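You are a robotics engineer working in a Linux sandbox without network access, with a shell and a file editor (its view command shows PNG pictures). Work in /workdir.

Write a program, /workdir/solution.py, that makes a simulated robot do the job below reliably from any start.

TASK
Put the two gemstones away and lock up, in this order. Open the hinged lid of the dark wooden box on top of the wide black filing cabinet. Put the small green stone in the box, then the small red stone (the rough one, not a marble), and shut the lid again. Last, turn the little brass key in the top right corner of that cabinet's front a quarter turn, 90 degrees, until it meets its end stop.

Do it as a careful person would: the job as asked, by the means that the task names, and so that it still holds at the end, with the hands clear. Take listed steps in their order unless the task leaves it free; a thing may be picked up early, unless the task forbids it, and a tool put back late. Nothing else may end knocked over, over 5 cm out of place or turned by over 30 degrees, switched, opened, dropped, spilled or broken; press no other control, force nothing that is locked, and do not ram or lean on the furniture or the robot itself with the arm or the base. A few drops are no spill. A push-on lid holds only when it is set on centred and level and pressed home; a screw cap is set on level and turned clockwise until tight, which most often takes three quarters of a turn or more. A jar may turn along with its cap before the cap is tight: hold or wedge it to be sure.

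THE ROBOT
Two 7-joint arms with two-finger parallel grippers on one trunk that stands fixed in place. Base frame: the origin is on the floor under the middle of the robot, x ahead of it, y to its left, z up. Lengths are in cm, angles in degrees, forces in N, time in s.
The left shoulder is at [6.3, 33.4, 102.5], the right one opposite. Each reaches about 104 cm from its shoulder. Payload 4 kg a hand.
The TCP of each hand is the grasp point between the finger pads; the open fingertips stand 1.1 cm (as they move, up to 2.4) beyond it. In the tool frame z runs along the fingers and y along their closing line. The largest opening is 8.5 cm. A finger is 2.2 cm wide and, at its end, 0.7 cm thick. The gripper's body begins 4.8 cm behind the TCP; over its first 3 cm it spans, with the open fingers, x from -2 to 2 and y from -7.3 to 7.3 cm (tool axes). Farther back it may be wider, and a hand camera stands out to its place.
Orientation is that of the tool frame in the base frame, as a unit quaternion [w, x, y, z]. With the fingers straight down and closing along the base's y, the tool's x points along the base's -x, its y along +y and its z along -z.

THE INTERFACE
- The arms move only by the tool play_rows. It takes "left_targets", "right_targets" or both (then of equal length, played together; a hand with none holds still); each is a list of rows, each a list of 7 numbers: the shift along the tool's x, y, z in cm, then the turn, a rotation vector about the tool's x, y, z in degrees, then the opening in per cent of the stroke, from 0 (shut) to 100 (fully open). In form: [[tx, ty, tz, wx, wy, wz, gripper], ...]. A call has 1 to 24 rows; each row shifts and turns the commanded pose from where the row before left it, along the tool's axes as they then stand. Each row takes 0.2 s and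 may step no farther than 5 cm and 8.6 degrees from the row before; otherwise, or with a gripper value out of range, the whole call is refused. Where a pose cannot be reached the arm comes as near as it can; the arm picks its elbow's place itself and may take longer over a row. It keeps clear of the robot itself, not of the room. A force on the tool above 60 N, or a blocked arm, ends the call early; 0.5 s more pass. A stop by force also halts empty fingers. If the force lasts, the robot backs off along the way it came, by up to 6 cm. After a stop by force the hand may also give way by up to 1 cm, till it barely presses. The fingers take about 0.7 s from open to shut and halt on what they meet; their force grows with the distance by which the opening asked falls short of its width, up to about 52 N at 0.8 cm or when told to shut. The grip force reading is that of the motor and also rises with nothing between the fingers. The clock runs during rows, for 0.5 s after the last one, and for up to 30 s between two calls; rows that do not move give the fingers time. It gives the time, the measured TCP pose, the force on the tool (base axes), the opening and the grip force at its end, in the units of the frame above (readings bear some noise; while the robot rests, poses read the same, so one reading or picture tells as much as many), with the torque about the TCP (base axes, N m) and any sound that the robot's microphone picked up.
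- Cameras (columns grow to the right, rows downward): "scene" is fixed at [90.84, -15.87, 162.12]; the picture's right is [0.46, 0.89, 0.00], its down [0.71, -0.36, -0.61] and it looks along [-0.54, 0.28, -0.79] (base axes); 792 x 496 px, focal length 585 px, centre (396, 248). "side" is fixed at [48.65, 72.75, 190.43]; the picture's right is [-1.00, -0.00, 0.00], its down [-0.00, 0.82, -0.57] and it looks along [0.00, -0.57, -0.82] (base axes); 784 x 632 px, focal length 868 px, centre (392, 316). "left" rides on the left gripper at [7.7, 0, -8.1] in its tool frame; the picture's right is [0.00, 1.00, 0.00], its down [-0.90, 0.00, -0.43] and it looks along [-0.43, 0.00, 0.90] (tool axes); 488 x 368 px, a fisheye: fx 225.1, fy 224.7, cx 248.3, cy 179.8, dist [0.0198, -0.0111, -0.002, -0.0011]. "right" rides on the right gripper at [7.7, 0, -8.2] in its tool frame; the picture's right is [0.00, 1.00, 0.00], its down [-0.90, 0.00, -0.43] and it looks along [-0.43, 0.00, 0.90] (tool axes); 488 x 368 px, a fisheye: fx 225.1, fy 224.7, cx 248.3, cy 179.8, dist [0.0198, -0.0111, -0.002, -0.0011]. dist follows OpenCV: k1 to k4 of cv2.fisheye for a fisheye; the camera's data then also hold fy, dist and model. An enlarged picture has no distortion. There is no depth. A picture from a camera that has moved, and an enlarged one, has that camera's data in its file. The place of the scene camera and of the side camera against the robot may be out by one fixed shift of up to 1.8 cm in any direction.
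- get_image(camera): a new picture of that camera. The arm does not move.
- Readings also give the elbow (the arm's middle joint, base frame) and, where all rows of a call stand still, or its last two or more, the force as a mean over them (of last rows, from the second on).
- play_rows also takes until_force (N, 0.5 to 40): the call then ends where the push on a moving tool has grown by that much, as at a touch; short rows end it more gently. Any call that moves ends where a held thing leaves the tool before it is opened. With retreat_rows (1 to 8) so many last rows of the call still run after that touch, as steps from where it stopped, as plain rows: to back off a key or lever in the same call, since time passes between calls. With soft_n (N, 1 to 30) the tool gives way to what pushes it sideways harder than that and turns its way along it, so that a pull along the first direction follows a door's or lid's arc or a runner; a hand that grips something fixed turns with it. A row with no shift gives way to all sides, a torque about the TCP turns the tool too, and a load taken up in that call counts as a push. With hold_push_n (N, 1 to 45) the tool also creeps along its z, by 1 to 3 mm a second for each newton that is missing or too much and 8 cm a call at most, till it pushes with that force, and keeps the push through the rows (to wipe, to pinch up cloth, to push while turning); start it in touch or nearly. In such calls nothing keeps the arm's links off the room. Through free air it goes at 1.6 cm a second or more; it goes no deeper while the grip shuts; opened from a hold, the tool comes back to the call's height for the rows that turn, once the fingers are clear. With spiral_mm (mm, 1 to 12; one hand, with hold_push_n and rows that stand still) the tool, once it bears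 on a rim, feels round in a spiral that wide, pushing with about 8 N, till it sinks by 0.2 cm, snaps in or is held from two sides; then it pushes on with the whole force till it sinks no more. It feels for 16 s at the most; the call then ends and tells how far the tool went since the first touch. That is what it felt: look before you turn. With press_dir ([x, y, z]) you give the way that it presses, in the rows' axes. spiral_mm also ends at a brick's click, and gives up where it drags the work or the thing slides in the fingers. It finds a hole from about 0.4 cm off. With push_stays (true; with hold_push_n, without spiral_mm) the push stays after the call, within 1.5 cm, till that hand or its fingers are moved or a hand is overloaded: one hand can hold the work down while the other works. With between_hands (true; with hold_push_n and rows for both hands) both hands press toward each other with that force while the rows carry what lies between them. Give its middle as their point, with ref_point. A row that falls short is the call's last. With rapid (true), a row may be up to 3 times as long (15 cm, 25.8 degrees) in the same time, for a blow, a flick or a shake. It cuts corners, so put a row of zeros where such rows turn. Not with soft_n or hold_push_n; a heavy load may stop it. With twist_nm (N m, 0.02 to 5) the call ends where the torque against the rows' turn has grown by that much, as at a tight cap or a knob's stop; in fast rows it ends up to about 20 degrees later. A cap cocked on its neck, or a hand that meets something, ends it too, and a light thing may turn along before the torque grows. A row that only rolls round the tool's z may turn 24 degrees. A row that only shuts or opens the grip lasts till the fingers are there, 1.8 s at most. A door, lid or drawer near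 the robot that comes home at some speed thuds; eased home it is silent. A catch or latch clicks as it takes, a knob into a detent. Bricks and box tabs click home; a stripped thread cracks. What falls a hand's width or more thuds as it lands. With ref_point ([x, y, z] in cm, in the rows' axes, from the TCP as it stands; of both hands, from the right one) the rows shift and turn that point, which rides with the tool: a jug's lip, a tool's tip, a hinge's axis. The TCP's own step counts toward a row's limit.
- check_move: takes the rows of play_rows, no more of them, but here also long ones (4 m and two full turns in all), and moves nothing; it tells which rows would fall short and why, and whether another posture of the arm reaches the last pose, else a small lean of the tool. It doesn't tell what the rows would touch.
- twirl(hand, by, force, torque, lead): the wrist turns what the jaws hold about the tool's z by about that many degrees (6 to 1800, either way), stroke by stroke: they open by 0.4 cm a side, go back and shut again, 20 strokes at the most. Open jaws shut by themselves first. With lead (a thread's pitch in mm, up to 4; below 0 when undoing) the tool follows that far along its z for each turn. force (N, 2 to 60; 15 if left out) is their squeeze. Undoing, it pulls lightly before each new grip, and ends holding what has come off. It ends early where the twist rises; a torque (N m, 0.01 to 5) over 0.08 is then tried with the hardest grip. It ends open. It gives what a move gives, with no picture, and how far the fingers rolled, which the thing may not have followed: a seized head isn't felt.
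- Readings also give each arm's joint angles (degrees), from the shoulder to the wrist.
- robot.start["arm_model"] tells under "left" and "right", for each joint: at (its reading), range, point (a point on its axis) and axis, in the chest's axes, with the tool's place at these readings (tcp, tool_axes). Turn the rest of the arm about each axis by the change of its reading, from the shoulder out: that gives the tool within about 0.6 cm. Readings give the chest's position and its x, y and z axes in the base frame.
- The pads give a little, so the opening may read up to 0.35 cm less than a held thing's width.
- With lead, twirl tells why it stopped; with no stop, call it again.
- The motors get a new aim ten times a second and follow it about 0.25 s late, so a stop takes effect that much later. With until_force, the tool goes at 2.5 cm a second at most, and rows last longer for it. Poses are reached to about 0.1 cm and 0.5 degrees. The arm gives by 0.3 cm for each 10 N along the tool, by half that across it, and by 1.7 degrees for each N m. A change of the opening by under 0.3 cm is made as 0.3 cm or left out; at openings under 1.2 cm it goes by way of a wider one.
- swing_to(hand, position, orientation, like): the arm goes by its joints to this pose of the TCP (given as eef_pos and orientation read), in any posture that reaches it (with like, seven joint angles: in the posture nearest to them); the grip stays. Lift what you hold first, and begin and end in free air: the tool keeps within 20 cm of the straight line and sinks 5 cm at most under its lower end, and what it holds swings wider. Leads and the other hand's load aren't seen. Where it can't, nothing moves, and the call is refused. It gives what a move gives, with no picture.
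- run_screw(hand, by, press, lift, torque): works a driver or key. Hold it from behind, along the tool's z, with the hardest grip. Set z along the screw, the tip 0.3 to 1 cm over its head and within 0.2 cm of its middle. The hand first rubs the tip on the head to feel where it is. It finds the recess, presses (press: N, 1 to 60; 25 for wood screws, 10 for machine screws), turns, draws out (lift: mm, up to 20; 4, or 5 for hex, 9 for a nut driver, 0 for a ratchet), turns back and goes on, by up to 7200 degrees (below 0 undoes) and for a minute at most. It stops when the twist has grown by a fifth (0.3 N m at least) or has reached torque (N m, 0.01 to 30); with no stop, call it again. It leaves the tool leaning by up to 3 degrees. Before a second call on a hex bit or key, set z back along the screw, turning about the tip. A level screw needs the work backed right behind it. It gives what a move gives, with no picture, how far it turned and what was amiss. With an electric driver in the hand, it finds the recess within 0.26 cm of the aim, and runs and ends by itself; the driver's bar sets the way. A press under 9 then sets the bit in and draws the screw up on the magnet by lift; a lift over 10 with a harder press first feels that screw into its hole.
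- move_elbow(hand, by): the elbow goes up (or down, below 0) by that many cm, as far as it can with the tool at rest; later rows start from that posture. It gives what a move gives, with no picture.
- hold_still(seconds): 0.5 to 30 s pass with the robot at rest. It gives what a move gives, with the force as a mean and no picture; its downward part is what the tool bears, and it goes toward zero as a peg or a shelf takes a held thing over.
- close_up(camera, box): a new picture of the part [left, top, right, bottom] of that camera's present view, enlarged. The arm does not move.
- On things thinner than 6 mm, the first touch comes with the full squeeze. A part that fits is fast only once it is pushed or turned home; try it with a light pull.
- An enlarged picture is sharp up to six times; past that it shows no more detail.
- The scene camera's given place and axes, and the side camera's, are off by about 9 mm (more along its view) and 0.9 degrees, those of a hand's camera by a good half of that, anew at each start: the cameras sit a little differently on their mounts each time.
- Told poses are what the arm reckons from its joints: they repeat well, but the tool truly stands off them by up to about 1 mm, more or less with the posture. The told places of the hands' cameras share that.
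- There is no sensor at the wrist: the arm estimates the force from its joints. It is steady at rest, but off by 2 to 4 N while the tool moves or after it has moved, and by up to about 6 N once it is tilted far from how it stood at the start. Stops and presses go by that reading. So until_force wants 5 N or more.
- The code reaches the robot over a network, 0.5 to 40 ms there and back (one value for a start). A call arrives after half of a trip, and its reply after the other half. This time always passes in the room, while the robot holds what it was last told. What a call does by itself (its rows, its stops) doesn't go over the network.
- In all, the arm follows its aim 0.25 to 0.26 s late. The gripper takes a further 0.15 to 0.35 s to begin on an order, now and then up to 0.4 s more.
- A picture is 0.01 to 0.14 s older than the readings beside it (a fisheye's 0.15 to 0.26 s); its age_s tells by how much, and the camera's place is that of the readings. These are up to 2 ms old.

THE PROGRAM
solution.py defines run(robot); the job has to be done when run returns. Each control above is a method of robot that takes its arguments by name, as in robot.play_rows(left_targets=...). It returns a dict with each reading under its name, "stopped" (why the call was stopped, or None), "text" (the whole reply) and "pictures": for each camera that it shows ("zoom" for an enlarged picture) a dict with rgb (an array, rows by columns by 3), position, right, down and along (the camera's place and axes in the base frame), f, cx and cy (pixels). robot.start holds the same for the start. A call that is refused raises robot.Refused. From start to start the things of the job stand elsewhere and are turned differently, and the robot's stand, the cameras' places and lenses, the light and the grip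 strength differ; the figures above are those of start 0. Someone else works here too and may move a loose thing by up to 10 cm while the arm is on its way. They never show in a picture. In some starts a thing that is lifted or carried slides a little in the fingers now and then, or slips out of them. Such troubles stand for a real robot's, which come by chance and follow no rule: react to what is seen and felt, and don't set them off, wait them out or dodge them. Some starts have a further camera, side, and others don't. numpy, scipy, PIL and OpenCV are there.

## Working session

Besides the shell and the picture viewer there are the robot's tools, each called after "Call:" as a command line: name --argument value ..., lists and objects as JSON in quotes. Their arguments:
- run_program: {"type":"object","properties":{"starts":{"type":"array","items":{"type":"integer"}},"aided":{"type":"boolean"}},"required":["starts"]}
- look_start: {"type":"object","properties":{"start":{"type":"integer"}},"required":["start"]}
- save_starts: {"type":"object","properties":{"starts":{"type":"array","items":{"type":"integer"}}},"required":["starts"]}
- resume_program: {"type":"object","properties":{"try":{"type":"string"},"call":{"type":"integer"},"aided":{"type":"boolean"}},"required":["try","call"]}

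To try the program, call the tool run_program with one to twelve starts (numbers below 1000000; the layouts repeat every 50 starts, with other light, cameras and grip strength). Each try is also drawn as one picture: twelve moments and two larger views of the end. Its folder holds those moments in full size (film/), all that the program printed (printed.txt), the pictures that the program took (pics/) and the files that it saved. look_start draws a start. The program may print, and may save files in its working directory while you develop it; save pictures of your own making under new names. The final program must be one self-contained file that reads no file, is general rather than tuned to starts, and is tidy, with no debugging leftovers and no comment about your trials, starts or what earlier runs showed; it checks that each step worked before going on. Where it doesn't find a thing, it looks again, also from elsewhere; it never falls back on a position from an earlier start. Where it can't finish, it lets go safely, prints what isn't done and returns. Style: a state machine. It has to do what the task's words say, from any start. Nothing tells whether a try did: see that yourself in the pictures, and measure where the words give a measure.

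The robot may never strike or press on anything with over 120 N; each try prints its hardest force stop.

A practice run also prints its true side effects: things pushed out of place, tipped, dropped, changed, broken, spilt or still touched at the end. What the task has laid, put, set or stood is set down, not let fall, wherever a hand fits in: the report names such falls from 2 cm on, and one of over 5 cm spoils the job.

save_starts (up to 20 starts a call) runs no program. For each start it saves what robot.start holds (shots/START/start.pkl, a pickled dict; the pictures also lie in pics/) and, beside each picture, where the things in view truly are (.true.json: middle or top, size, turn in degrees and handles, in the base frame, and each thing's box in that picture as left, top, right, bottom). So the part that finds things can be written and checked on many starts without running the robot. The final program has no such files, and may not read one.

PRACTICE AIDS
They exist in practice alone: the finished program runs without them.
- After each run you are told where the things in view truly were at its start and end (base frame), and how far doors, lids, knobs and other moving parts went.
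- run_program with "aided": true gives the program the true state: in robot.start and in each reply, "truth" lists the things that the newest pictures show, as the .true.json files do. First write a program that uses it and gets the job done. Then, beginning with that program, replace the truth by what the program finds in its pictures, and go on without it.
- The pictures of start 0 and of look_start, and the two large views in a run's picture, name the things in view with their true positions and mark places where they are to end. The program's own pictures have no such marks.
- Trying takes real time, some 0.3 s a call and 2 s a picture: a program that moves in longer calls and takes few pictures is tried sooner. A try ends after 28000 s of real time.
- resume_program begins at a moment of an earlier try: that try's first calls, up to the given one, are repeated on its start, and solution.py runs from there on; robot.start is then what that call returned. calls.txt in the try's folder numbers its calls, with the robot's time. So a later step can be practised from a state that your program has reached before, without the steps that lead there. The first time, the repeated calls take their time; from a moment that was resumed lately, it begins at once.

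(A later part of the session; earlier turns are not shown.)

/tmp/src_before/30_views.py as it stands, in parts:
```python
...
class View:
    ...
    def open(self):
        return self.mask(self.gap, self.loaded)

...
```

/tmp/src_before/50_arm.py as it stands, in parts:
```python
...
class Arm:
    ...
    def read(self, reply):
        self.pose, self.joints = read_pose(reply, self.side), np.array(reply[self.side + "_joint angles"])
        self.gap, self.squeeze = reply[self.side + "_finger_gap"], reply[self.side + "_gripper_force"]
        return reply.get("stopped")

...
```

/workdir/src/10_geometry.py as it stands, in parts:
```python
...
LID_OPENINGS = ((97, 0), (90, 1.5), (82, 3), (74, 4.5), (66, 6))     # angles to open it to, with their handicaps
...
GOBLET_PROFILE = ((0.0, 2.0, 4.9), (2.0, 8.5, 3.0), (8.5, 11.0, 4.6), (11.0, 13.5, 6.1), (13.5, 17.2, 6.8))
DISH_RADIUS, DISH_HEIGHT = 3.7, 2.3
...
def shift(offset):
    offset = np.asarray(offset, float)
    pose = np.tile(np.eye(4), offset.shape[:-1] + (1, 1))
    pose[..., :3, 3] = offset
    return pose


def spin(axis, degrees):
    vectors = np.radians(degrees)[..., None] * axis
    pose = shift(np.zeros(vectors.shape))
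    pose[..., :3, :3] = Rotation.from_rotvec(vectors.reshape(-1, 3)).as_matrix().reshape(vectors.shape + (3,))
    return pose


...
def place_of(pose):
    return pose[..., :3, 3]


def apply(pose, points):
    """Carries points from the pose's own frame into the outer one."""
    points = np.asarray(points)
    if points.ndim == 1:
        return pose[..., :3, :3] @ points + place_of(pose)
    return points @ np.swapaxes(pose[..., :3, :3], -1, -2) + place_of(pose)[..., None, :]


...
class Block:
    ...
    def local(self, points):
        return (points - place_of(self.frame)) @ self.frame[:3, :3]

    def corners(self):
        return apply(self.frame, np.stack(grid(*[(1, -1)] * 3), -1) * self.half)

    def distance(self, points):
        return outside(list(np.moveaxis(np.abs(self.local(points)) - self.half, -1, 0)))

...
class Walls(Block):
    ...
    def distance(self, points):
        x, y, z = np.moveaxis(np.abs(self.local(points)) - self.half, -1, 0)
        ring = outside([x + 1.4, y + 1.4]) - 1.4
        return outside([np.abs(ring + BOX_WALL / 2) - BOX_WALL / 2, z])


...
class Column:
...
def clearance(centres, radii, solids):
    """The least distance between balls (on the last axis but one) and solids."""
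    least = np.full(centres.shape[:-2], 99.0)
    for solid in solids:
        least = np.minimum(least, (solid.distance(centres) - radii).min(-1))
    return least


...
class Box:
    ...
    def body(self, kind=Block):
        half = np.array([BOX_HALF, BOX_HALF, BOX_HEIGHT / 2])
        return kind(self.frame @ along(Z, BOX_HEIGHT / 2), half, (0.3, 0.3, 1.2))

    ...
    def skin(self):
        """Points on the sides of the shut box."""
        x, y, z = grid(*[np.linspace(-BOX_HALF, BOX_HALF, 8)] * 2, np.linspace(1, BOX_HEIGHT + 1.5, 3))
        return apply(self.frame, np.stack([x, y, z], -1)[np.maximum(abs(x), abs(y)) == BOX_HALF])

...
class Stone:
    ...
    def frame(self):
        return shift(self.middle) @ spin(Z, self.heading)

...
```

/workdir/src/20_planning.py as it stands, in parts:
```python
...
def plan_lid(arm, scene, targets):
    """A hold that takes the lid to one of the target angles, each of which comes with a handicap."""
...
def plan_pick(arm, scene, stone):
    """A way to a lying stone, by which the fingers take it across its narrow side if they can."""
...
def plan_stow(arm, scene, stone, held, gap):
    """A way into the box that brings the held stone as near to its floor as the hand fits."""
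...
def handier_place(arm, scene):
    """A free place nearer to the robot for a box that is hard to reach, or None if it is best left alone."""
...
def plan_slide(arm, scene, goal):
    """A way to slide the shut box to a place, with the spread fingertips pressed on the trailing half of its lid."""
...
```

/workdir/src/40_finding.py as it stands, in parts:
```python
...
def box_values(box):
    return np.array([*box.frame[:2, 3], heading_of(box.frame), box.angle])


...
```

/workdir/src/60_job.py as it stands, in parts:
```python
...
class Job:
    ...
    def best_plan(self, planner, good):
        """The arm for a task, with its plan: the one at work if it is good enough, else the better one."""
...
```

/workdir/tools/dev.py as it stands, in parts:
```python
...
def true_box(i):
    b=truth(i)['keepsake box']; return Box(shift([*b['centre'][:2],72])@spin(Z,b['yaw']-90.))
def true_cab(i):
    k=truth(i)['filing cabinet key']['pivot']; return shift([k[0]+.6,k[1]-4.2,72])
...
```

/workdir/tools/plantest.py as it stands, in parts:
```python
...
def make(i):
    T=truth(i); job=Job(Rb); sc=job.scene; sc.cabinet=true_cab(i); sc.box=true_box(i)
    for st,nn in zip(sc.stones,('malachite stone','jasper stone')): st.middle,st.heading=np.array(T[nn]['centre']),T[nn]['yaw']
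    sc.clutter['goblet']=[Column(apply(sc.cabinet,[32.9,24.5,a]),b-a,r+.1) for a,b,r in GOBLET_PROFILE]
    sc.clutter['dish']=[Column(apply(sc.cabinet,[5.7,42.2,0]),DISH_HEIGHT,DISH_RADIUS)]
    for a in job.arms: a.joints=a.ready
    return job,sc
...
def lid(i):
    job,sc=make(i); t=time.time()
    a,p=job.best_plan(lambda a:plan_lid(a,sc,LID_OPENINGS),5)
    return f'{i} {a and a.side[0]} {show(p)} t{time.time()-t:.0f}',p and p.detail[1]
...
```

```bash
cd /workdir; cat > tools/randtest.py <<'EOF'
exec(open('/workdir/tools/plantest.py').read().split("if __name__")[0])
def rand(k):
    rng=np.random.default_rng(1000+k); job,sc=make(0)
    while True:
        i=int(rng.integers(40)); cab=true_cab(int(rng.integers(40)))
        rel=apply(np.linalg.inv(true_cab(i)),place_of(true_box(i).frame))+np.r_[rng.uniform(-3,3),rng.uniform(0,1.5),0]
        sc.cabinet=cab; sc.box=Box(cab@shift(rel)@spin(Z,rng.uniform(-180,180)))
        sc.clutter['goblet']=[Column(apply(cab,[32.9,24.5,a]),b-a,r+.1) for a,b,r in GOBLET_PROFILE]
        sc.clutter['dish']=[Column(apply(cab,[5.7,42.2,0]),DISH_HEIGHT,DISH_RADIUS)]
        if rel[0]>5 and place_of(sc.box.frame)[0]<92 and min(clearance(Box(sc.box.frame,a).lid().corners(),0.,sc.clutter['goblet']) for a in (0,100))>1 and clearance(sc.box.skin(),0.,sc.clutter['goblet'])>1.5: break
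    pts=[]
    for st in sc.stones:
        while True:
            r=np.array([rng.uniform(1.5,30),rng.uniform(3,39),.92]); p=apply(cab,r)
            if sc.box.body().distance(p)>3 and np.hypot(*(r[:2]-[32.9,24.5]))>9 and np.hypot(*(r[:2]-[5.7,42.2]))>7 and all(np.linalg.norm(p-q)>6 for q in pts): break
        pts.append(p); st.middle,st.heading=p,rng.uniform(0,360)
    return job,sc
def test(k):
    job,sc=rand(k); bad=[]; t=time.time(); home=box_values(sc.box)
    place=handier_place(job.right,sc)
    if place is not None:
        if not job.best_plan(lambda a:plan_slide(a,sc,place),5)[1]: bad.append('noslide')
        sc.box=Box(place)
    a,p=job.best_plan(lambda a:plan_lid(a,sc,LID_OPENINGS),5)
    if not p: return k,['nolid',home.round()]
    if p.cost>7: bad.append(f'lid c{p.cost:.0f} to{p.detail[1]}')
    sc.box=Box(sc.box.frame,float(p.detail[1]))
    for st in sc.stones:
        best=None
        for a in job.arms:
            p=plan_pick(a,sc,st)
            if not p: continue
            q=plan_stow(a,sc,st,np.linalg.inv(p.poses[-1])@st.frame(),st.width); c=p.cost+(min(q.cost,12) if q else 12)
            if not best or c<best[0]: best=c,a,p,q
            if c<6: break
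        rel=apply(np.linalg.inv(sc.cabinet),st.middle)
        where=f'rel{rel[:2].round()} inbox{sc.box.body().local(st.middle)[:2].round()} gob{np.hypot(*(rel[:2]-[32.9,24.5])):.0f}'
        if not best: bad.append(f'nopick {st.name} {where}')
        elif best[2].cost>9: bad.append(f'hardpick {st.name} c{best[2].cost:.0f} {where}')
        elif not best[3] or best[3].detail>1.8: bad.append(f'handover {st.name} {best[1].side}')
        st.middle=None
    a,p=job.best_plan(lambda a:plan_lid(a,sc,[(0,0)]),5)
    if not p: bad.append('noshut')
    return k,bad
if __name__=='__main__':
    import multiprocessing as mp
    for k,b in mp.Pool(2).imap(test,eval(sys.argv[1])):
        if b: print(k,*b,flush=True)
EOF
export OMP_NUM_THREADS=1 OPENBLAS_NUM_THREADS=1; time timeout 560 python3 tools/randtest.py "range(120)"
```

```text
17 nolid [86. -9. 36.  0.]
21 nopick green rel[22. 24.] inbox[-12.  -1.] gob11
22 hardpick red c10 rel[23. 17.] inbox[12. -7.] gob12
24 hardpick green c10 rel[19.  5.] inbox[-11.  -0.] gob24
29 nopick green rel[25.  8.] inbox[-2. 11.] gob18 nopick red rel[26. 17.] inbox[-10.   8.] gob11
34 hardpick green c11 rel[26.  8.] inbox[-14. -10.] gob18
47 nopick green rel[27. 17.] inbox[11. -2.] gob10
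57 nopick red rel[23. 12.] inbox[-9. 10.] gob16
72 hardpick green c13 rel[17. 21.] inbox[-7. 11.] gob17
76 handover green left handover red right
77 hardpick green c11 rel[27.  6.] inbox[  2. -17.] gob19
80 hardpick green c12 rel[30. 16.] inbox[15. 11.] gob9
81 hardpick green c15 rel[29. 36.] inbox[-21.   4.] gob13 nopick red rel[22. 35.] inbox[-16.  -1.] gob15
83 nopick green rel[24. 26.] inbox[-16.  -4.] gob9
84 nopick green rel[28.  6.] inbox[-15.   6.] gob19 nopick red rel[24. 15.] inbox[-13.  -3.] gob13
96 hardpick green c14 rel[25.  4.] inbox[-11.   6.] gob22
119 hardpick green c11 rel[28. 15.] inbox[-17.   9.] gob11
real	4m48.592s
user	9m17.766s
sys	0m7.291s
```

```bash
cd /workdir && ls && wc -l src/*.py && cat tools/build.sh
```

```text
__pycache__
pics
runs
shots
solution.py
src
start0
tools
view
   467 src/10_geometry.py
   463 src/20_planning.py
   206 src/30_views.py
   409 src/40_finding.py
   148 src/50_arm.py
   425 src/60_job.py
    96 src/90_dev.py
  2214 total
#!/bin/bash
cd /workdir
if [ "$1" = final ]; then cat src/[1-8]*.py > solution.py; else cat src/*.py > solution.py; fi
python3 -m py_compile solution.py && wc -l solution.py
```

```bash
cd /workdir && cat src/10_geometry.py src/20_planning.py
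```

```text
"""Puts the two gemstones into the keepsake box, shuts its lid and turns the cabinet's key.

Lengths are in cm and angles in degrees; poses are 4 x 4 matrices in the base frame.
The file has five parts: geometry, planning, vision, the arms, and the job's state machine.
"""
import functools
import itertools
from collections import Counter
from dataclasses import dataclass, field, replace

import cv2
import numpy as np
from scipy.optimize import least_squares
from scipy.spatial import cKDTree
from scipy.spatial.transform import Rotation

X, Y, Z = np.eye(3)

# Sizes of the things. Where they stand is always found in the pictures.
BOX_HALF, BOX_HEIGHT, BOX_WALL, BOX_FLOOR = 7.0, 10.0, 0.6, 0.75
HINGE = np.array([-7.0, 0.0, 10.1])                  # in the box's frame, whose x points to the tab
LID_MIDDLE, LID_HALF = np.array([7.0, 0.0, 0.7]), np.array([7.0, 7.0, 0.7])      # in the lid's frame
TAB_MIDDLE, TAB_HALF = np.array([14.5, 0.0, 0.41]), np.array([0.5, 1.5, 0.21])
LID_OPENINGS = ((97, 0), (90, 1.5), (82, 3), (74, 4.5), (66, 6))     # angles to open it to, with their handicaps
LID_STAYS = (20.0, 106.0)                            # the angles at which an open lid can stand
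CABINET_DEPTH, CABINET_WIDTH, CABINET_HEIGHT, TRAY_DEPTH = 61.5, 47.5, 72.0, 11.0
BOW_OUT, BOW_HALF, KEY_TURN = 2.45, np.array([1.11, 0.1, 1.08]), 90.0
GOBLET_PROFILE = ((0.0, 2.0, 4.9), (2.0, 8.5, 3.0), (8.5, 11.0, 4.6), (11.0, 13.5, 6.1), (13.5, 17.2, 6.8))
DISH_RADIUS, DISH_HEIGHT = 3.7, 2.3
STONE_HEIGHT, STONE_SHOULDER = 1.85, 1.3

# The robot.
STROKE, PAD_HALF_WIDTH, PAD_THICKNESS, PAD_LENGTH = 8.52, 1.1, 0.65, 3.75
WRIST_BACK, WRIST_REACH = 31.0, 73.1


class Trouble(Exception):
    """A step did not work out; the state machine decides what to do about it."""


# ---------------------------------------------------------------- geometry

def unit(v):
    return v / np.linalg.norm(v, axis=-1, keepdims=True)


def shift(offset):
    offset = np.asarray(offset, float)
    pose = np.tile(np.eye(4), offset.shape[:-1] + (1, 1))
    pose[..., :3, 3] = offset
    return pose


def spin(axis, degrees):
    vectors = np.radians(degrees)[..., None] * axis
    pose = shift(np.zeros(vectors.shape))
    pose[..., :3, :3] = Rotation.from_rotvec(vectors.reshape(-1, 3)).as_matrix().reshape(vectors.shape + (3,))
    return pose


def along(axis, lengths):
    return shift(np.asarray(lengths, float)[..., None] * axis)


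def place_of(pose):
    return pose[..., :3, 3]


def apply(pose, points):
    """Carries points from the pose's own frame into the outer one."""
    points = np.asarray(points)
    if points.ndim == 1:
        return pose[..., :3, :3] @ points + place_of(pose)
    return points @ np.swapaxes(pose[..., :3, :3], -1, -2) + place_of(pose)[..., None, :]


def bearing(way):
    return np.degrees(np.arctan2(way[1], way[0]))


def heading_of(frame):
    return bearing(frame[:, 0])


def turn_between(a, b):
    """The rotation vector from pose a to pose b, in a's axes."""
    return Rotation.from_matrix(a[:3, :3].T @ b[:3, :3]).as_rotvec(degrees=True)


def grid(*axes):
    return [values.ravel() for values in np.meshgrid(*axes, indexing="ij")]


def refine(rate, mean, spread, rounds, count, seed=0):
    """Seeks the least cost by sampling ever closer round the best samples; returns all of them, best first."""
    rng, mean = np.random.default_rng(seed), np.array(mean, float)
    samples, costs, scatter = mean[None], rate(mean[None]), np.diag(np.square(spread))
    for _ in range(rounds):
        new = rng.multivariate_normal(mean, scatter, count)
        samples, costs = np.concatenate([samples, new]), np.concatenate([costs, rate(new)])
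        order = np.argsort(costs)
        samples, costs = samples[order], costs[order]
        elite = samples[:max(count // 8, 6)]
        mean, scatter = elite.mean(0), 0.25 * scatter + 1.1 * np.cov(elite.T)
    return samples, costs


def hand_down(heading, tilt):
    """Fingers down with the camera towards heading, then tipped towards it by tilt."""
    return spin(Z, heading) @ spin(Y, -np.asarray(tilt, float)) @ spin(X, 180.0)


def outside(excess):
    """Signed distance from how far a point exceeds a solid along each of its axes."""
    return np.sqrt(sum(np.maximum(e, 0) ** 2 for e in excess)) + np.minimum(np.maximum.reduce(excess), 0)


@dataclass
class Block:
    frame: np.ndarray
    half: np.ndarray
    rounding: tuple = (0.0, 0.0, 0.0)       # of the edges along each axis

    def local(self, points):
        return (points - place_of(self.frame)) @ self.frame[:3, :3]

    def corners(self):
        return apply(self.frame, np.stack(grid(*[(1, -1)] * 3), -1) * self.half)

    def distance(self, points):
        return outside(list(np.moveaxis(np.abs(self.local(points)) - self.half, -1, 0)))

    def hides(self, points, eye):
        """Whether the block lies between the eye and each point."""
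        start = self.local(eye)
        span = self.local(points) - start + 1e-9
        low, high = (-self.half - start) / span, (self.half - start) / span
        enter, leave = np.minimum(low, high).max(-1), np.maximum(low, high).min(-1)
        return (enter < leave) & (enter < 1) & (leave > 0)

    def edges(self, eye, outline_only=False):
        """The edges that face the eye, by their ends in the block's own frame."""
        eye, found = self.local(eye), []
        for axis, first, second in itertools.product(range(3), (1, -1), (1, -1)):
            way, corner = np.eye(3)[axis], np.roll([0, first, second], axis)
            facing = (corner * eye > self.half).sum()
            if facing == 1 or (facing == 2 and not outline_only):
                core = corner * (self.half - self.rounding[axis])
                outward = np.cross(way, core - eye) if facing == 1 else corner
                middle = core + self.rounding[axis] * unit(outward) * np.sign(outward @ corner)
                length = self.half[axis] - np.delete(self.rounding, axis).max()
                found.append([middle + length * way, middle - length * way])
        return np.array(found).reshape(-1, 2, 3)

    def grown(self, margin):
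        return Block(self.frame, self.half + margin)


class Walls(Block):
    """The four walls of an open box."""

    def distance(self, points):
        x, y, z = np.moveaxis(np.abs(self.local(points)) - self.half, -1, 0)
        ring = outside([x + 1.4, y + 1.4]) - 1.4
        return outside([np.abs(ring + BOX_WALL / 2) - BOX_WALL / 2, z])


@dataclass
class Column:
    foot: np.ndarray
    height: float
    radius: float

    def distance(self, points):
        x, y, z = np.moveaxis(points - self.foot, -1, 0)
        return outside([np.hypot(x, y) - self.radius, np.abs(z - self.height / 2) - self.height / 2])

    def hides(self, points, eye):
        low, high = (-0.9 * self.radius, -0.9 * self.radius, 0), (0.9 * self.radius, 0.9 * self.radius, self.height)
        return block_between(shift(self.foot), low, high).hides(points, eye)


class Cloud:
    """Balls of one size round a set of points."""

    def __init__(self, points, radius):
        self.tree, self.radius = cKDTree(points), radius

    def distance(self, points):
        return np.minimum(self.tree.query(points, distance_upper_bound=self.radius + 12)[0], 99) - self.radius


def block_between(frame, low, high):
    low, high = np.array(low, float), np.array(high, float)
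    return Block(frame @ shift((low + high) / 2), (high - low) / 2)


def clearance(centres, radii, solids):
    """The least distance between balls (on the last axis but one) and solids."""
    least = np.full(centres.shape[:-2], 99.0)
    for solid in solids:
        least = np.minimum(least, (solid.distance(centres) - radii).min(-1))
    return least


@dataclass
class Box:
    frame: np.ndarray       # on the cabinet's top under the box's middle, x towards the tab
    angle: float = 0.0      # of the lid

    def lid_frame(self, angle=None):
        return self.frame @ shift(HINGE) @ spin(Y, -np.asarray(self.angle if angle is None else angle, float))

    def lid(self):
        return Block(self.lid_frame() @ shift(LID_MIDDLE), LID_HALF, (0.14, 0.14, 0.14))

    def tab(self):
        return Block(self.lid_frame() @ shift(TAB_MIDDLE), TAB_HALF, (0.12, 0.12, 0.12))

    def body(self, kind=Block):
        half = np.array([BOX_HALF, BOX_HALF, BOX_HEIGHT / 2])
        return kind(self.frame @ along(Z, BOX_HEIGHT / 2), half, (0.3, 0.3, 1.2))

    def blocks(self):
        return self.body(), self.lid(), self.tab()

    def walls(self):
        inner = BOX_HALF - BOX_WALL
        return [block_between(self.frame @ spin(Z, turn), (inner, -BOX_HALF, 0), (BOX_HALF, BOX_HALF, BOX_HEIGHT))
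                for turn in (0.0, 90.0, 180.0, 270.0)]

    def skin(self):
        """Points on the sides of the shut box."""
        x, y, z = grid(*[np.linspace(-BOX_HALF, BOX_HALF, 8)] * 2, np.linspace(1, BOX_HEIGHT + 1.5, 3))
        return apply(self.frame, np.stack([x, y, z], -1)[np.maximum(abs(x), abs(y)) == BOX_HALF])

    def holds(self, point):
        return np.abs(self.body().local(point)[:2]).max() < BOX_HALF - BOX_WALL


@dataclass
class Stone:
    name: str
    length: float
    width: float
    firm: float             # the widest opening at which it sits firmly in the fingers
    tint: tuple             # the redness at which its colour begins, and at which it is certain
    on_rock: bool = False   # whether its colour sits on a base of pale rock
    middle: np.ndarray = None
    spot: np.ndarray = None     # the middle of its coloured part
    heading: float = 0.0    # of its long side
    handled: bool = False   # whether it has been picked up
    fell: bool = False      # whether it has slipped out of the fingers since it was last set down
    stowed: bool = False

    def frame(self):
        return shift(self.middle) @ spin(Z, self.heading)

    def may_hide_colour(self):
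        """Whether it may lie upside down, with only its rock in sight."""
        return self.on_rock and self.handled

    def solid(self):
        return Column(self.middle - Z * STONE_HEIGHT / 2, STONE_HEIGHT, self.length / 2)

    def breadth(self, heading):
        off = np.radians(heading - self.heading)
        return np.hypot(self.length * np.cos(off), self.width * np.sin(off))


@dataclass
class Key:
    frame: np.ndarray       # in the middle of the bow, x into the lock and z up
    angle: float            # of the bow, clockwise from upright

    def bow(self):
        return Block(self.frame @ spin(X, self.angle), BOW_HALF, (0.05, 0.05, 0.05))


@dataclass
class Scene:
    """What has been found so far."""
    cabinet: np.ndarray = None      # the top's front right corner, x to the back and y to the left
    box: Box = None
    lid_unsure: bool = False        # whether the lid may stand at any angle
    stones: list = field(default_factory=list)
    clutter: dict = field(default_factory=dict)

    def top(self):
        return self.cabinet[2, 3]

    def overhang(self, points, margin):
        """By how much points lie outside the cabinet's top, less a margin along its open edges."""
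        return np.maximum(margin - ((points - place_of(self.cabinet)) @ self.cabinet[:3, :2]).min(-1), 0)

    def peril(self, points):
        """How bad it would be to lose a stone at these points: the higher, the farther it may roll, over an
        edge or in among the goblet and the dish."""
        height = np.maximum(points[..., 2] - self.top(), 0)
        below, roll = points - (height - 1)[..., None] * Z, 5 + 0.6 * height
        room = clearance(below[..., None, :], 0.0, itertools.chain(*self.clutter.values()))
        return height / 5 + 25 * (self.overhang(points, roll) / (roll + 3)) ** 2 + 10 * np.maximum(1 - room / roll, 0) ** 2

    def furniture(self):
        """The cabinet, and the space round it that the arms stay out of: the tray behind it, the marble
        run that overhangs it on the left, the shelves on the right, and its top till that has been seen."""
        if self.cabinet is None:
            return []
        zones = [((0, 0, -100), (CABINET_DEPTH, 120, 0)), ((CABINET_DEPTH - TRAY_DEPTH, -100, -100), (120, 120, 100)),
                 ((2, CABINET_WIDTH + 1.5, 0), (120, 120, 100)), ((28, -120, -100), (120, -45, 100))]
        zones += [] if self.box else [((-3, -3, 0), (120, 120, 27))]
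        return [block_between(self.cabinet, *zone) for zone in zones] + [Column(apply(self.cabinet, [27.5, 54.5, 27]), 40, 15)]

    def things(self, but=()):
        """What stands on the top besides the box."""
        stones = [stone.solid() for stone in self.stones if stone.middle is not None and stone.name not in but]
        return [*itertools.chain(*self.clutter.values()), *stones]

    def solids(self, but=(), lid=True, furniture=True):
        found = self.things(but) + (self.furniture() if furniture else [])
        if self.box:
            found += [self.box.body(Walls)]
        if self.box and lid:
            boxes = [Box(self.box.frame, angle) for angle in range(0, 101, 20)] if self.lid_unsure else [self.box]
            found += [part for box in boxes for part in (box.lid(), box.tab())]
        return found

    def screens(self):
        """What may stand in a camera's way."""
        return self.clutter.get("goblet", []) + (self.box.walls() + [self.box.lid()] if self.box else [])


def link_angle(gap):
    return np.arcsin((gap / 2 - 0.57) / 5.75)


def fingertip(gap):
    """How far the fingertips stand beyond the TCP at this opening."""
    return 5.75 * np.cos(link_angle(gap)) - 3.3


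@functools.lru_cache(maxsize=None)
def hand_balls(gap, fingers=True):
    """The hand as balls in the tool's frame: (centres, radii)."""
    y, tip, swing = gap / 2, fingertip(gap), 0.7 - link_angle(gap)
    knuckle = (3.06 + 3.15 * np.cos(swing) + 0.37 * np.sin(swing), 3.15 * np.sin(swing) - 0.37 * np.cos(swing) - 8.35)
    outer, inner, root = np.array([(y + 2.8, tip - 5.15), (y + 0.85, tip - 4.55), (1.32, -7.9)])
    fork = 0.62 * inner + 0.38 * root
    mirrored = [(0.15, inner, outer, 0.6), (0.75, outer, knuckle, 0.62), (0.0, knuckle, (3.06, -8.35), 0.8),
                (0.75, inner, fork, 0.62), (1.25, fork, root, 0.65),
                (0.0, (1.2, -6.2), (3.0, -8.7), 1.25), (1.9, (1.9, -11.4), (1.9, -11.4), 1.2)]
    if fingers:
        mirrored += [(0.8, (y + 0.33, tip - 0.33), (y + 0.33, tip - PAD_LENGTH), 0.36),
                     (0.0, (y + 0.7, tip - 1.3), (y + 0.7, tip - PAD_LENGTH), 0.7)]
    rods = [((i * x, j * a[0], a[1]), (i * x, j * b[0], b[1]), r)
            for x, a, b, r in mirrored for i in ((1, -1) if x else (1,)) for j in (1, -1)]
    rods += [((-4.85, side, -8.9), (-4.85, side, -11.4), 0.8) for side in (0.8, -0.8)]
    rods += [((8.0, 0, -9.9), (8.0, 0, -9.9), 1.9), ((4.0, 0, -12.1), (6.5, 0, -10.8), 0.8),
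             ((6.2, -3, -15.2), (6.2, 3, -15.2), 1.9), ((0, 0, -13.8), (0, 0, -18), 4.0),
             ((0, 0, -22), (0, 0, -26), 4.6)]
    centres, radii = [], []
    for a, b, r in rods:
< truncated lines 363-686 >
... costs[(room < 0.25) | (above < 0.8)] = np.inf
    plan = pick_path(arm, paths, costs, scene.solids())
    return plan and replace(plan, gap=gaps[plan.detail], detail=(heading[plan.detail], tilt[plan.detail]))


def side_step(arm, scene, stone, lift, space):
    """Poses that lift the stone just taken and move it away from the top's edges; with space, also into easy
    reach and that far from other things. None if there are none."""
    x, y = grid(*[np.arange(-10, 10.1, 2)] * 2)
    asides = np.stack([x, y, 0 * x], -1)[:, None] * np.array([0, 0.25, 0.5, 0.75, 1, 1])[:, None]
    paths = shift(asides + np.outer([0.25, 0.35, 0.45, 0.55, 0.65, 1], lift * Z)) @ arm.pose
    others = scene.solids(but=[stone.name], furniture=False) + scene.furniture()[1:]
    postures, miss = arm.chain.track(paths, np.tile(arm.joints, (len(paths), 1)))
    room = np.minimum(hand_clearance(paths, arm.balls(), others), clearance(*arm.chain.link_balls(postures), others)).min(1)
    middles = apply(paths, place_of(arm.held))[..., None, :]
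    free, above = clearance(middles, 0.0, others), clearance(middles[:, -1] + np.outer([0, 8, 16], Z), 0.0, others)
    fits = (room > 0.2) & (free.min(1) > free[:, 0].clip(0, 2.5) - 0.1) & (miss < 0.1) & (arm.chain.margin(postures).min(1) > 5)
    costs = (scene.overhang(place_of(paths[:, -1]), 7) + np.hypot(x, y) / 8 + 5 * shortage(room, 1.5)
             + 0.6 * np.maximum(space - above, 0) + 0.3 * bool(space) * arm.chain.stretch(paths[:, -1]))
    return list(paths[np.where(fits, costs, np.inf).argmin()]) if fits.any() else None


def stone_sag(poses, stone, held):
    """How far a held stone reaches below its middle; held is its frame in the tool's."""
    upward = (poses @ held)[..., 2, :3]
    return np.linalg.norm(upward * [stone.length / 2, stone.width / 2, STONE_HEIGHT / 2], axis=-1)


def plan_stow(arm, scene, stone, held, gap):
    """A way into the box that brings the held stone as near to its floor as the hand fits."""
    box = scene.box
    floor = box.frame[2, 3] + BOX_FLOOR
    balls = hand_balls(gap + 0.8)
    inside = [s for s in scene.stones if s.name != stone.name and s.middle is not None and box.holds(s.middle)]
    outer = [solid for solid in scene.solids(but=[s.name for s in scene.stones]) if not isinstance(solid, Walls)]
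    outer = [solid for solid in outer if solid.distance(apply(box.frame, 14 * Z)) < 30]
    away = bearing(place_of(box.frame) - arm.chain.shoulder)

    def rate(values):
        x, y, lift, heading, tilt, lean, upward = values.T
        poses = hand_down(heading, tilt) @ spin(X, lean)
        middle = apply(box.frame, np.stack([x, y, 0 * x], -1).clip(-5, 5))
        middle[:, 2] = floor + stone_sag(poses, stone, held) + np.abs(lift)
        poses = shift(middle - apply(poses, place_of(held))) @ poses
        way = unit(upward.clip(0, 1)[:, None] * Z - (1 - upward.clip(0, 1))[:, None] * poses[:, :3, 2])
        paths = np.concatenate([stand_off(along(Z, 0.8) @ poses, [13.5, 9, 6, 3, 0], way), poses[:, None]], 1)
        carried = apply(paths, place_of(held))[..., None, :]
        walls = np.minimum(hand_clearance(paths, balls, [box.body(Walls)]),
                           clearance(carried, stone.length / 2 - 0.2, [box.body(Walls), box.lid()])).min(1)
        room = hand_clearance(paths[:, ::2], balls, outer).min(1)
        room = np.minimum(room, hand_clearance(poses, balls, [box.lid()]))
        tips = apply(poses, balls[0])[..., 2].min(1) - 0.36 - floor
        stretch = arm.chain.stretch(paths).max(1)
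        apart = np.min([np.linalg.norm((middle - s.middle)[:, :2], axis=1) for s in inside] or [np.hypot(x, y) * 1.3], 0)
        beside = hand_clearance(poses, balls, [s.solid() for s in inside])
        costs = (2.5 * np.abs(lift) + 5 * shortage(walls, 0.8) ** 2 + 5 * shortage(room, 1.2) ** 2
                 + 6 * shortage(tips, 0.3) * 0.3 + (4 if inside else 1.5) * shortage(apart, 4.0) + 0.5 * shortage(beside, 0.3).clip(0, 3)
                 + (tilt / 45) ** 2 + (lean / 30) ** 2 + np.maximum(stretch + 0.8, 0) + 5 * np.maximum(stretch, 0))
        return paths, costs, (walls > 0.25) & (room > 0.3) & (stretch < 0) & (np.abs(lift) < 4)

    found = []
    for heading in heading_of(box.frame) + np.arange(45, 360, 90):
        off = np.radians(heading - away)
        mean = np.array([0, 0, 0.3, heading, 15 * np.cos(off), 15 * np.sin(off), 0.3])
        for effort in (1, 3):
            values, costs = refine(lambda values: rate(values)[1], mean, [2.5, 2.5, effort, 18, 18, 15, 0.4],
                                   rounds=6 + 3 * effort, count=110 * effort, seed=int(heading) % 360)
            paths, costs, fits = rate(values[:60:4])
            found += [(paths[i], costs[i], abs(values[4 * i, 2])) for i in np.flatnonzero(fits)]
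            if min((cost for _, cost, _ in found), default=99) < 5:
                break
    if not found:
        return None
    paths, costs, lifts = map(np.array, zip(*found))
    plan = pick_path(arm, paths, costs, scene.solids())
    return plan and replace(plan, gap=gap, detail=lifts[plan.detail])


def box_effort(arm, scene):
    """How awkward it is for an arm to open the box where it stands, and to lay a stone in it."""
    lid, stone = plan_lid(arm, scene, LID_OPENINGS[:2]), replace(scene.stones[-1], middle=Z * STONE_HEIGHT / 2)
    held = np.linalg.inv(stone_grasps(stone, 0.0, stone.heading, 0.0)) @ stone.frame()
    stow = plan_stow(arm, replace(scene, box=Box(scene.box.frame, LID_OPENINGS[0][0])), stone, held, stone.width)
    return sum(min(plan.cost, 15) if plan else 15 for plan in (lid, stow))


def handier_place(arm, scene):
    """A free place nearer to the robot for a box that is hard to reach, or None if it is best left alone."""
    best, least = None, box_effort(arm, scene) - 2
    for distance in (4, 6, 8, 10) if least > 5 else ():
        box = Box(along(scene.cabinet[:3, 0], -distance) @ scene.box.frame)
        room = clearance(box.skin(), 0.0, scene.things())
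        if room < 1.5 or scene.overhang(place_of(box.frame), 4) > scene.overhang(place_of(scene.box.frame), 4) + 0.3:
            break
        effort = box_effort(arm, replace(scene, box=box)) + distance / 8 + 3 * shortage(room, 5)
        if effort < least:
            best, least = box.frame, effort
    return best


def plan_slide(arm, scene, goal):
    """A way to slide the shut box to a place, with the spread fingertips pressed on the trailing half of its lid."""
    box, gap = scene.box, 6.0
    centres, radii = hand_balls(gap)
    touch = apply(box.lid().frame, LID_HALF * Z) - 3 * unit(place_of(goal) - place_of(box.frame))
    heading, tilt = grid(bearing(touch - arm.chain.shoulder) + np.arange(-60, 61, 15), np.arange(0, 61, 10))
    poses = hand_down(heading, tilt)
    lowest = (apply(poses, centres)[..., 2] - radii).min(1)
    poses = shift(touch - apply(poses, fingertip(gap) * Z) * [1, 1, 0] - lowest[:, None] * Z) @ poses
    paths = np.concatenate([stand_off(poses, [7, 0.3], Z), stand_off(goal @ np.linalg.inv(box.frame) @ poses, [0.3, 7], Z)], 1)
    room = hand_clearance(paths, (centres, radii), scene.solids(lid=False)).min(1)
    costs = np.where(room > 0.8, ((tilt - 25) / 30) ** 2 + 4 * shortage(room, 2.5), np.inf)
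    plan = pick_path(arm, paths, costs, scene.solids())
    return plan and replace(plan, gap=gap)


def plan_lay(arm, scene, stone, held, arms):
    """A way to lay the held stone on a free spot of the top, if it can be within reach of all the arms."""
    x, y, heading = grid(np.arange(7, 30, 3.0), np.arange(7, 42, 3.0), np.arange(0, 360, 30.0))
    frames = scene.cabinet @ shift(np.stack([x, y, 0 * x + STONE_HEIGHT / 2], -1)) @ spin(Z, heading)
    paths = stand_off(frames @ np.linalg.inv(held), [8, 4, 0], Z)
    others = scene.solids(but=[stone.name], furniture=False) + scene.furniture()[1:]
    room = hand_clearance(paths[:, ::2], hand_balls(6.0), others).min(1)
    free = clearance(place_of(frames)[:, None] + np.outer([0, 8, 16], Z), 0.0, others)
    far = np.max([np.linalg.norm(place_of(frames) - each.chain.shoulder, axis=1) for each in arms], 0)
    costs = np.where(room > 1, 6 * shortage(free, 10) + 3 * shortage(room, 4) + far / 8, np.inf)
    return pick_path(arm, paths, costs, scene.solids())


def key_poses(key, slope, roll, angles):
    """Tool poses that hold the key's bow while it turns; key is the bow's middle, x into the lock."""
    sine, cosine = np.sin(np.radians(slope)), np.cos(np.radians(slope))
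    bite = 0.9
    back = bite * cosine + PAD_HALF_WIDTH * sine - 0.9
    return (key @ spin(X, angles) @ along(X, -max(back, 0)) @ hand_down(0.0, 90 - slope) @ spin(Z, roll)
            @ along(Z, bite - fingertip(0.3)))


def plan_key(arm, scene, key):
    """A hold on the key's bow; where room is short, the hand leads the bow and the closing fingers turn it."""
    slopes, rolls, leads = grid(np.arange(20, 91, 5), (0.0, 180.0), (0, 15, 30))
    turns = [key_poses(key.frame, slope, roll, np.linspace(min(key.angle + lead, 60), 100, 8))
             for slope, roll, lead in zip(slopes, rolls, leads)]
    paths = np.array([np.concatenate([stand_off(t[0], [6, 3]), t, stand_off(t[-1], [3, 6])]) for t in turns])
    room = hand_clearance(paths, hand_balls(2.5, fingers=False), scene.solids() + arm.chain.trunk).min(1)
    costs = np.where(room > 0.4, (slopes / 70) ** 2 + 6 * shortage(room, 2.0) ** 2 + rolls / 180 + leads / 8, np.inf)
    plan = pick_path(arm, paths, costs, scene.solids())
    return plan and replace(plan, gap=2.5, detail=(slopes[plan.detail], rolls[plan.detail], leads[plan.detail]))


def plan_look(arm, scene, points, distance, towards=Z, apart=()):
    """A pose from which the hand's camera sees most of the points from about this far and this side.

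    It keeps away from the places in apart, from which pictures have been taken already.
    """
    rng, count, middle = np.random.default_rng(3), 2500, points.mean(0)
    ways = unit(unit(towards) + 0.33 * rng.standard_normal((count, 3)))
    eyes = middle + ways * distance * rng.uniform(0.8, 1.3, (count, 1))
    poses = hand_down(bearing(middle - arm.chain.shoulder) + rng.uniform(-60, 60, count), rng.uniform(0, 75, count))
    poses = shift(eyes - apply(poses, apply(np.linalg.inv(arm.sight.tool), arm.sight.eye))) @ poses
    keep = arm.chain.stretch(poses) < -0.5
    if not keep.any():
        return None
    poses, eyes, ways = poses[keep], eyes[keep], ways[keep]
    mask = arm.sight.mask(arm.gap, True) if arm.load else arm.sight.open
    inner = np.pad(mask[20:-20, 20:-20], 20)
    seen = arm.sight.at(inner, apply(arm.sight.tool @ np.linalg.inv(poses), points)) > 0.99
    for screen in scene.screens():
        seen &= ~screen.hides(points, eyes[:, None])
    costs = 12 * (1 - seen.mean(1)) + 6 * (1 - ways @ unit(towards)) + np.linalg.norm(eyes - middle, axis=1) / distance * 2
    for eye in apart:
        costs += 6 * shortage(np.linalg.norm(eyes - eye, axis=1), 22)
    if arm.load:
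        costs += scene.overhang(place_of(poses), 9)
    best = np.argsort(costs)[:300]
    room = hand_clearance(poses[best], hand_balls(STROKE), scene.solids() + arm.chain.trunk)
    costs = np.where(room > 3, costs[best] + 3 * shortage(room, 8), np.inf)
    return pick_path(arm, poses[best, None], costs, scene.solids(), tries=90)


def carry_vias(chain, begin, end, top, rate):
    """Postures between two others, sought by where they put the tool: one route low over the top, and one over the lid."""
    ends = place_of(chain.forward(np.array([begin, end]))[0])
    aside = unit(np.cross(ends[1] - ends[0], Z) + 1e-6 * X)

    def vias(values):
        values = values.reshape(-1, 4)
        joints = begin + values[:, 3:].clip(0, 1) * (end - begin)
        poses = chain.forward(joints)[0]
        poses[:, :3, 3] = values[:, :3]
        return chain.inverse(poses, joints, 4)[0].reshape(-1, 3, 7)

    found = []
    for parts, heights, rounds in (((0.3, 0.6, 0.85), (6, 10, 16), 12), ((0.1, 0.55, 0.95), (25, 33, 30), 7)):
        places = (ends[0] + np.outer(parts, ends[1] - ends[0])) * [1, 1, 0] + np.outer(np.add(heights, top), Z)
        guesses = np.array([np.column_stack([places + np.outer([0.8, 1, 0.6], bow * aside), parts]).ravel()
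                            for bow in range(-18, 19, 3)])
        found.append(refine(lambda values: rate(vias(values)), guesses[rate(vias(guesses)).argmin()],
                            [4, 4, 3, 0.2] * 3, rounds, count=80)[0][0])
    return vias(np.array(found))


def plan_transit(arm, scene, end):
    """Postures to swing through to a posture, clear of everything; a load is kept where a fall would do least harm."""
    chain, begin, rng = arm.chain, arm.joints, np.random.default_rng(2)
    balls, solids, parts = fewer_balls(*arm.balls()), scene.solids() + arm.chain.trunk, np.linspace(0, 1, 11)[1:, None]

    def rooms(joints):
        hand = hand_clearance(chain.forward(joints)[0], balls, solids)
        return np.minimum(hand, clearance(*chain.link_balls(joints), solids))

    def rate(vias):
        routes = np.array([[begin, *some, end] for some in vias])
        joints = (routes[:, :-1, None] + parts * np.diff(routes, axis=1)[:, :, None]).reshape(len(routes), -1, 7)
        joints = np.concatenate([routes[:, :1], joints], 1)
        tool = place_of(chain.forward(joints)[0])
        from_ends = [np.abs(joints - posture).max(-1) for posture in (begin, end)]
        wanted = np.minimum.reduce([np.full(joints.shape[:2], 2.2)] + [r + d / 8 for r, d in zip(at_ends, from_ends)])
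        lack = np.maximum(wanted - rooms(joints), 0).max(1)
        steps = np.linalg.norm(np.diff(tool, axis=1), axis=-1) / 10 + np.abs(np.diff(joints, axis=1)).max(-1) / 60
        return lack, (steps * (1 + (scene.peril(tool[:, 1:]) if arm.load else 0))).sum(1) + (35 if arm.load else 8) * lack

    at_ends = rooms(np.array([begin, end])) - 0.1
    mean, spread = np.linspace(begin, end, 4)[1:3], np.full((2, 7), 14.0)
    (lack,), (cost,) = rate([mean])
    routes = [(cost - 0.5, lack, [])]
    if arm.load:
        vias = carry_vias(chain, begin, end, scene.top(), lambda vias: rate(vias)[1])
        routes += zip(*rate(vias)[::-1], vias)
    for count in range(13):
        _, lack, best = min(routes, key=lambda route: (route[1] > 1.2, route[0]))
        if count == 12 or lack < (0.3 if arm.load or count > 3 else 1e-9):
            break
        vias = mean + spread * rng.standard_normal((48, 2, 7))
        if count == 0:
            homeward = np.array([1, 1, 1, 1, 0.5, 0.5, 0]) * (arm.ready - mean)
            vias = 0.4 * vias + 0.6 * mean + rng.uniform(0, 1, (48, 1, 1)) * homeward
        vias = np.clip(vias, chain.limits[:, 0] + 10, chain.limits[:, 1] - 10)
        lacks, costs = rate(vias)
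        elite = vias[np.argsort(costs)[:6]]
        mean, spread = elite.mean(0), 0.5 * spread + 0.5 * elite.std(0)
        routes += zip(costs, lacks, vias)
    if lack > 1.2:
        raise Trouble("no clear way for the arm")
    return [*best, end]
```

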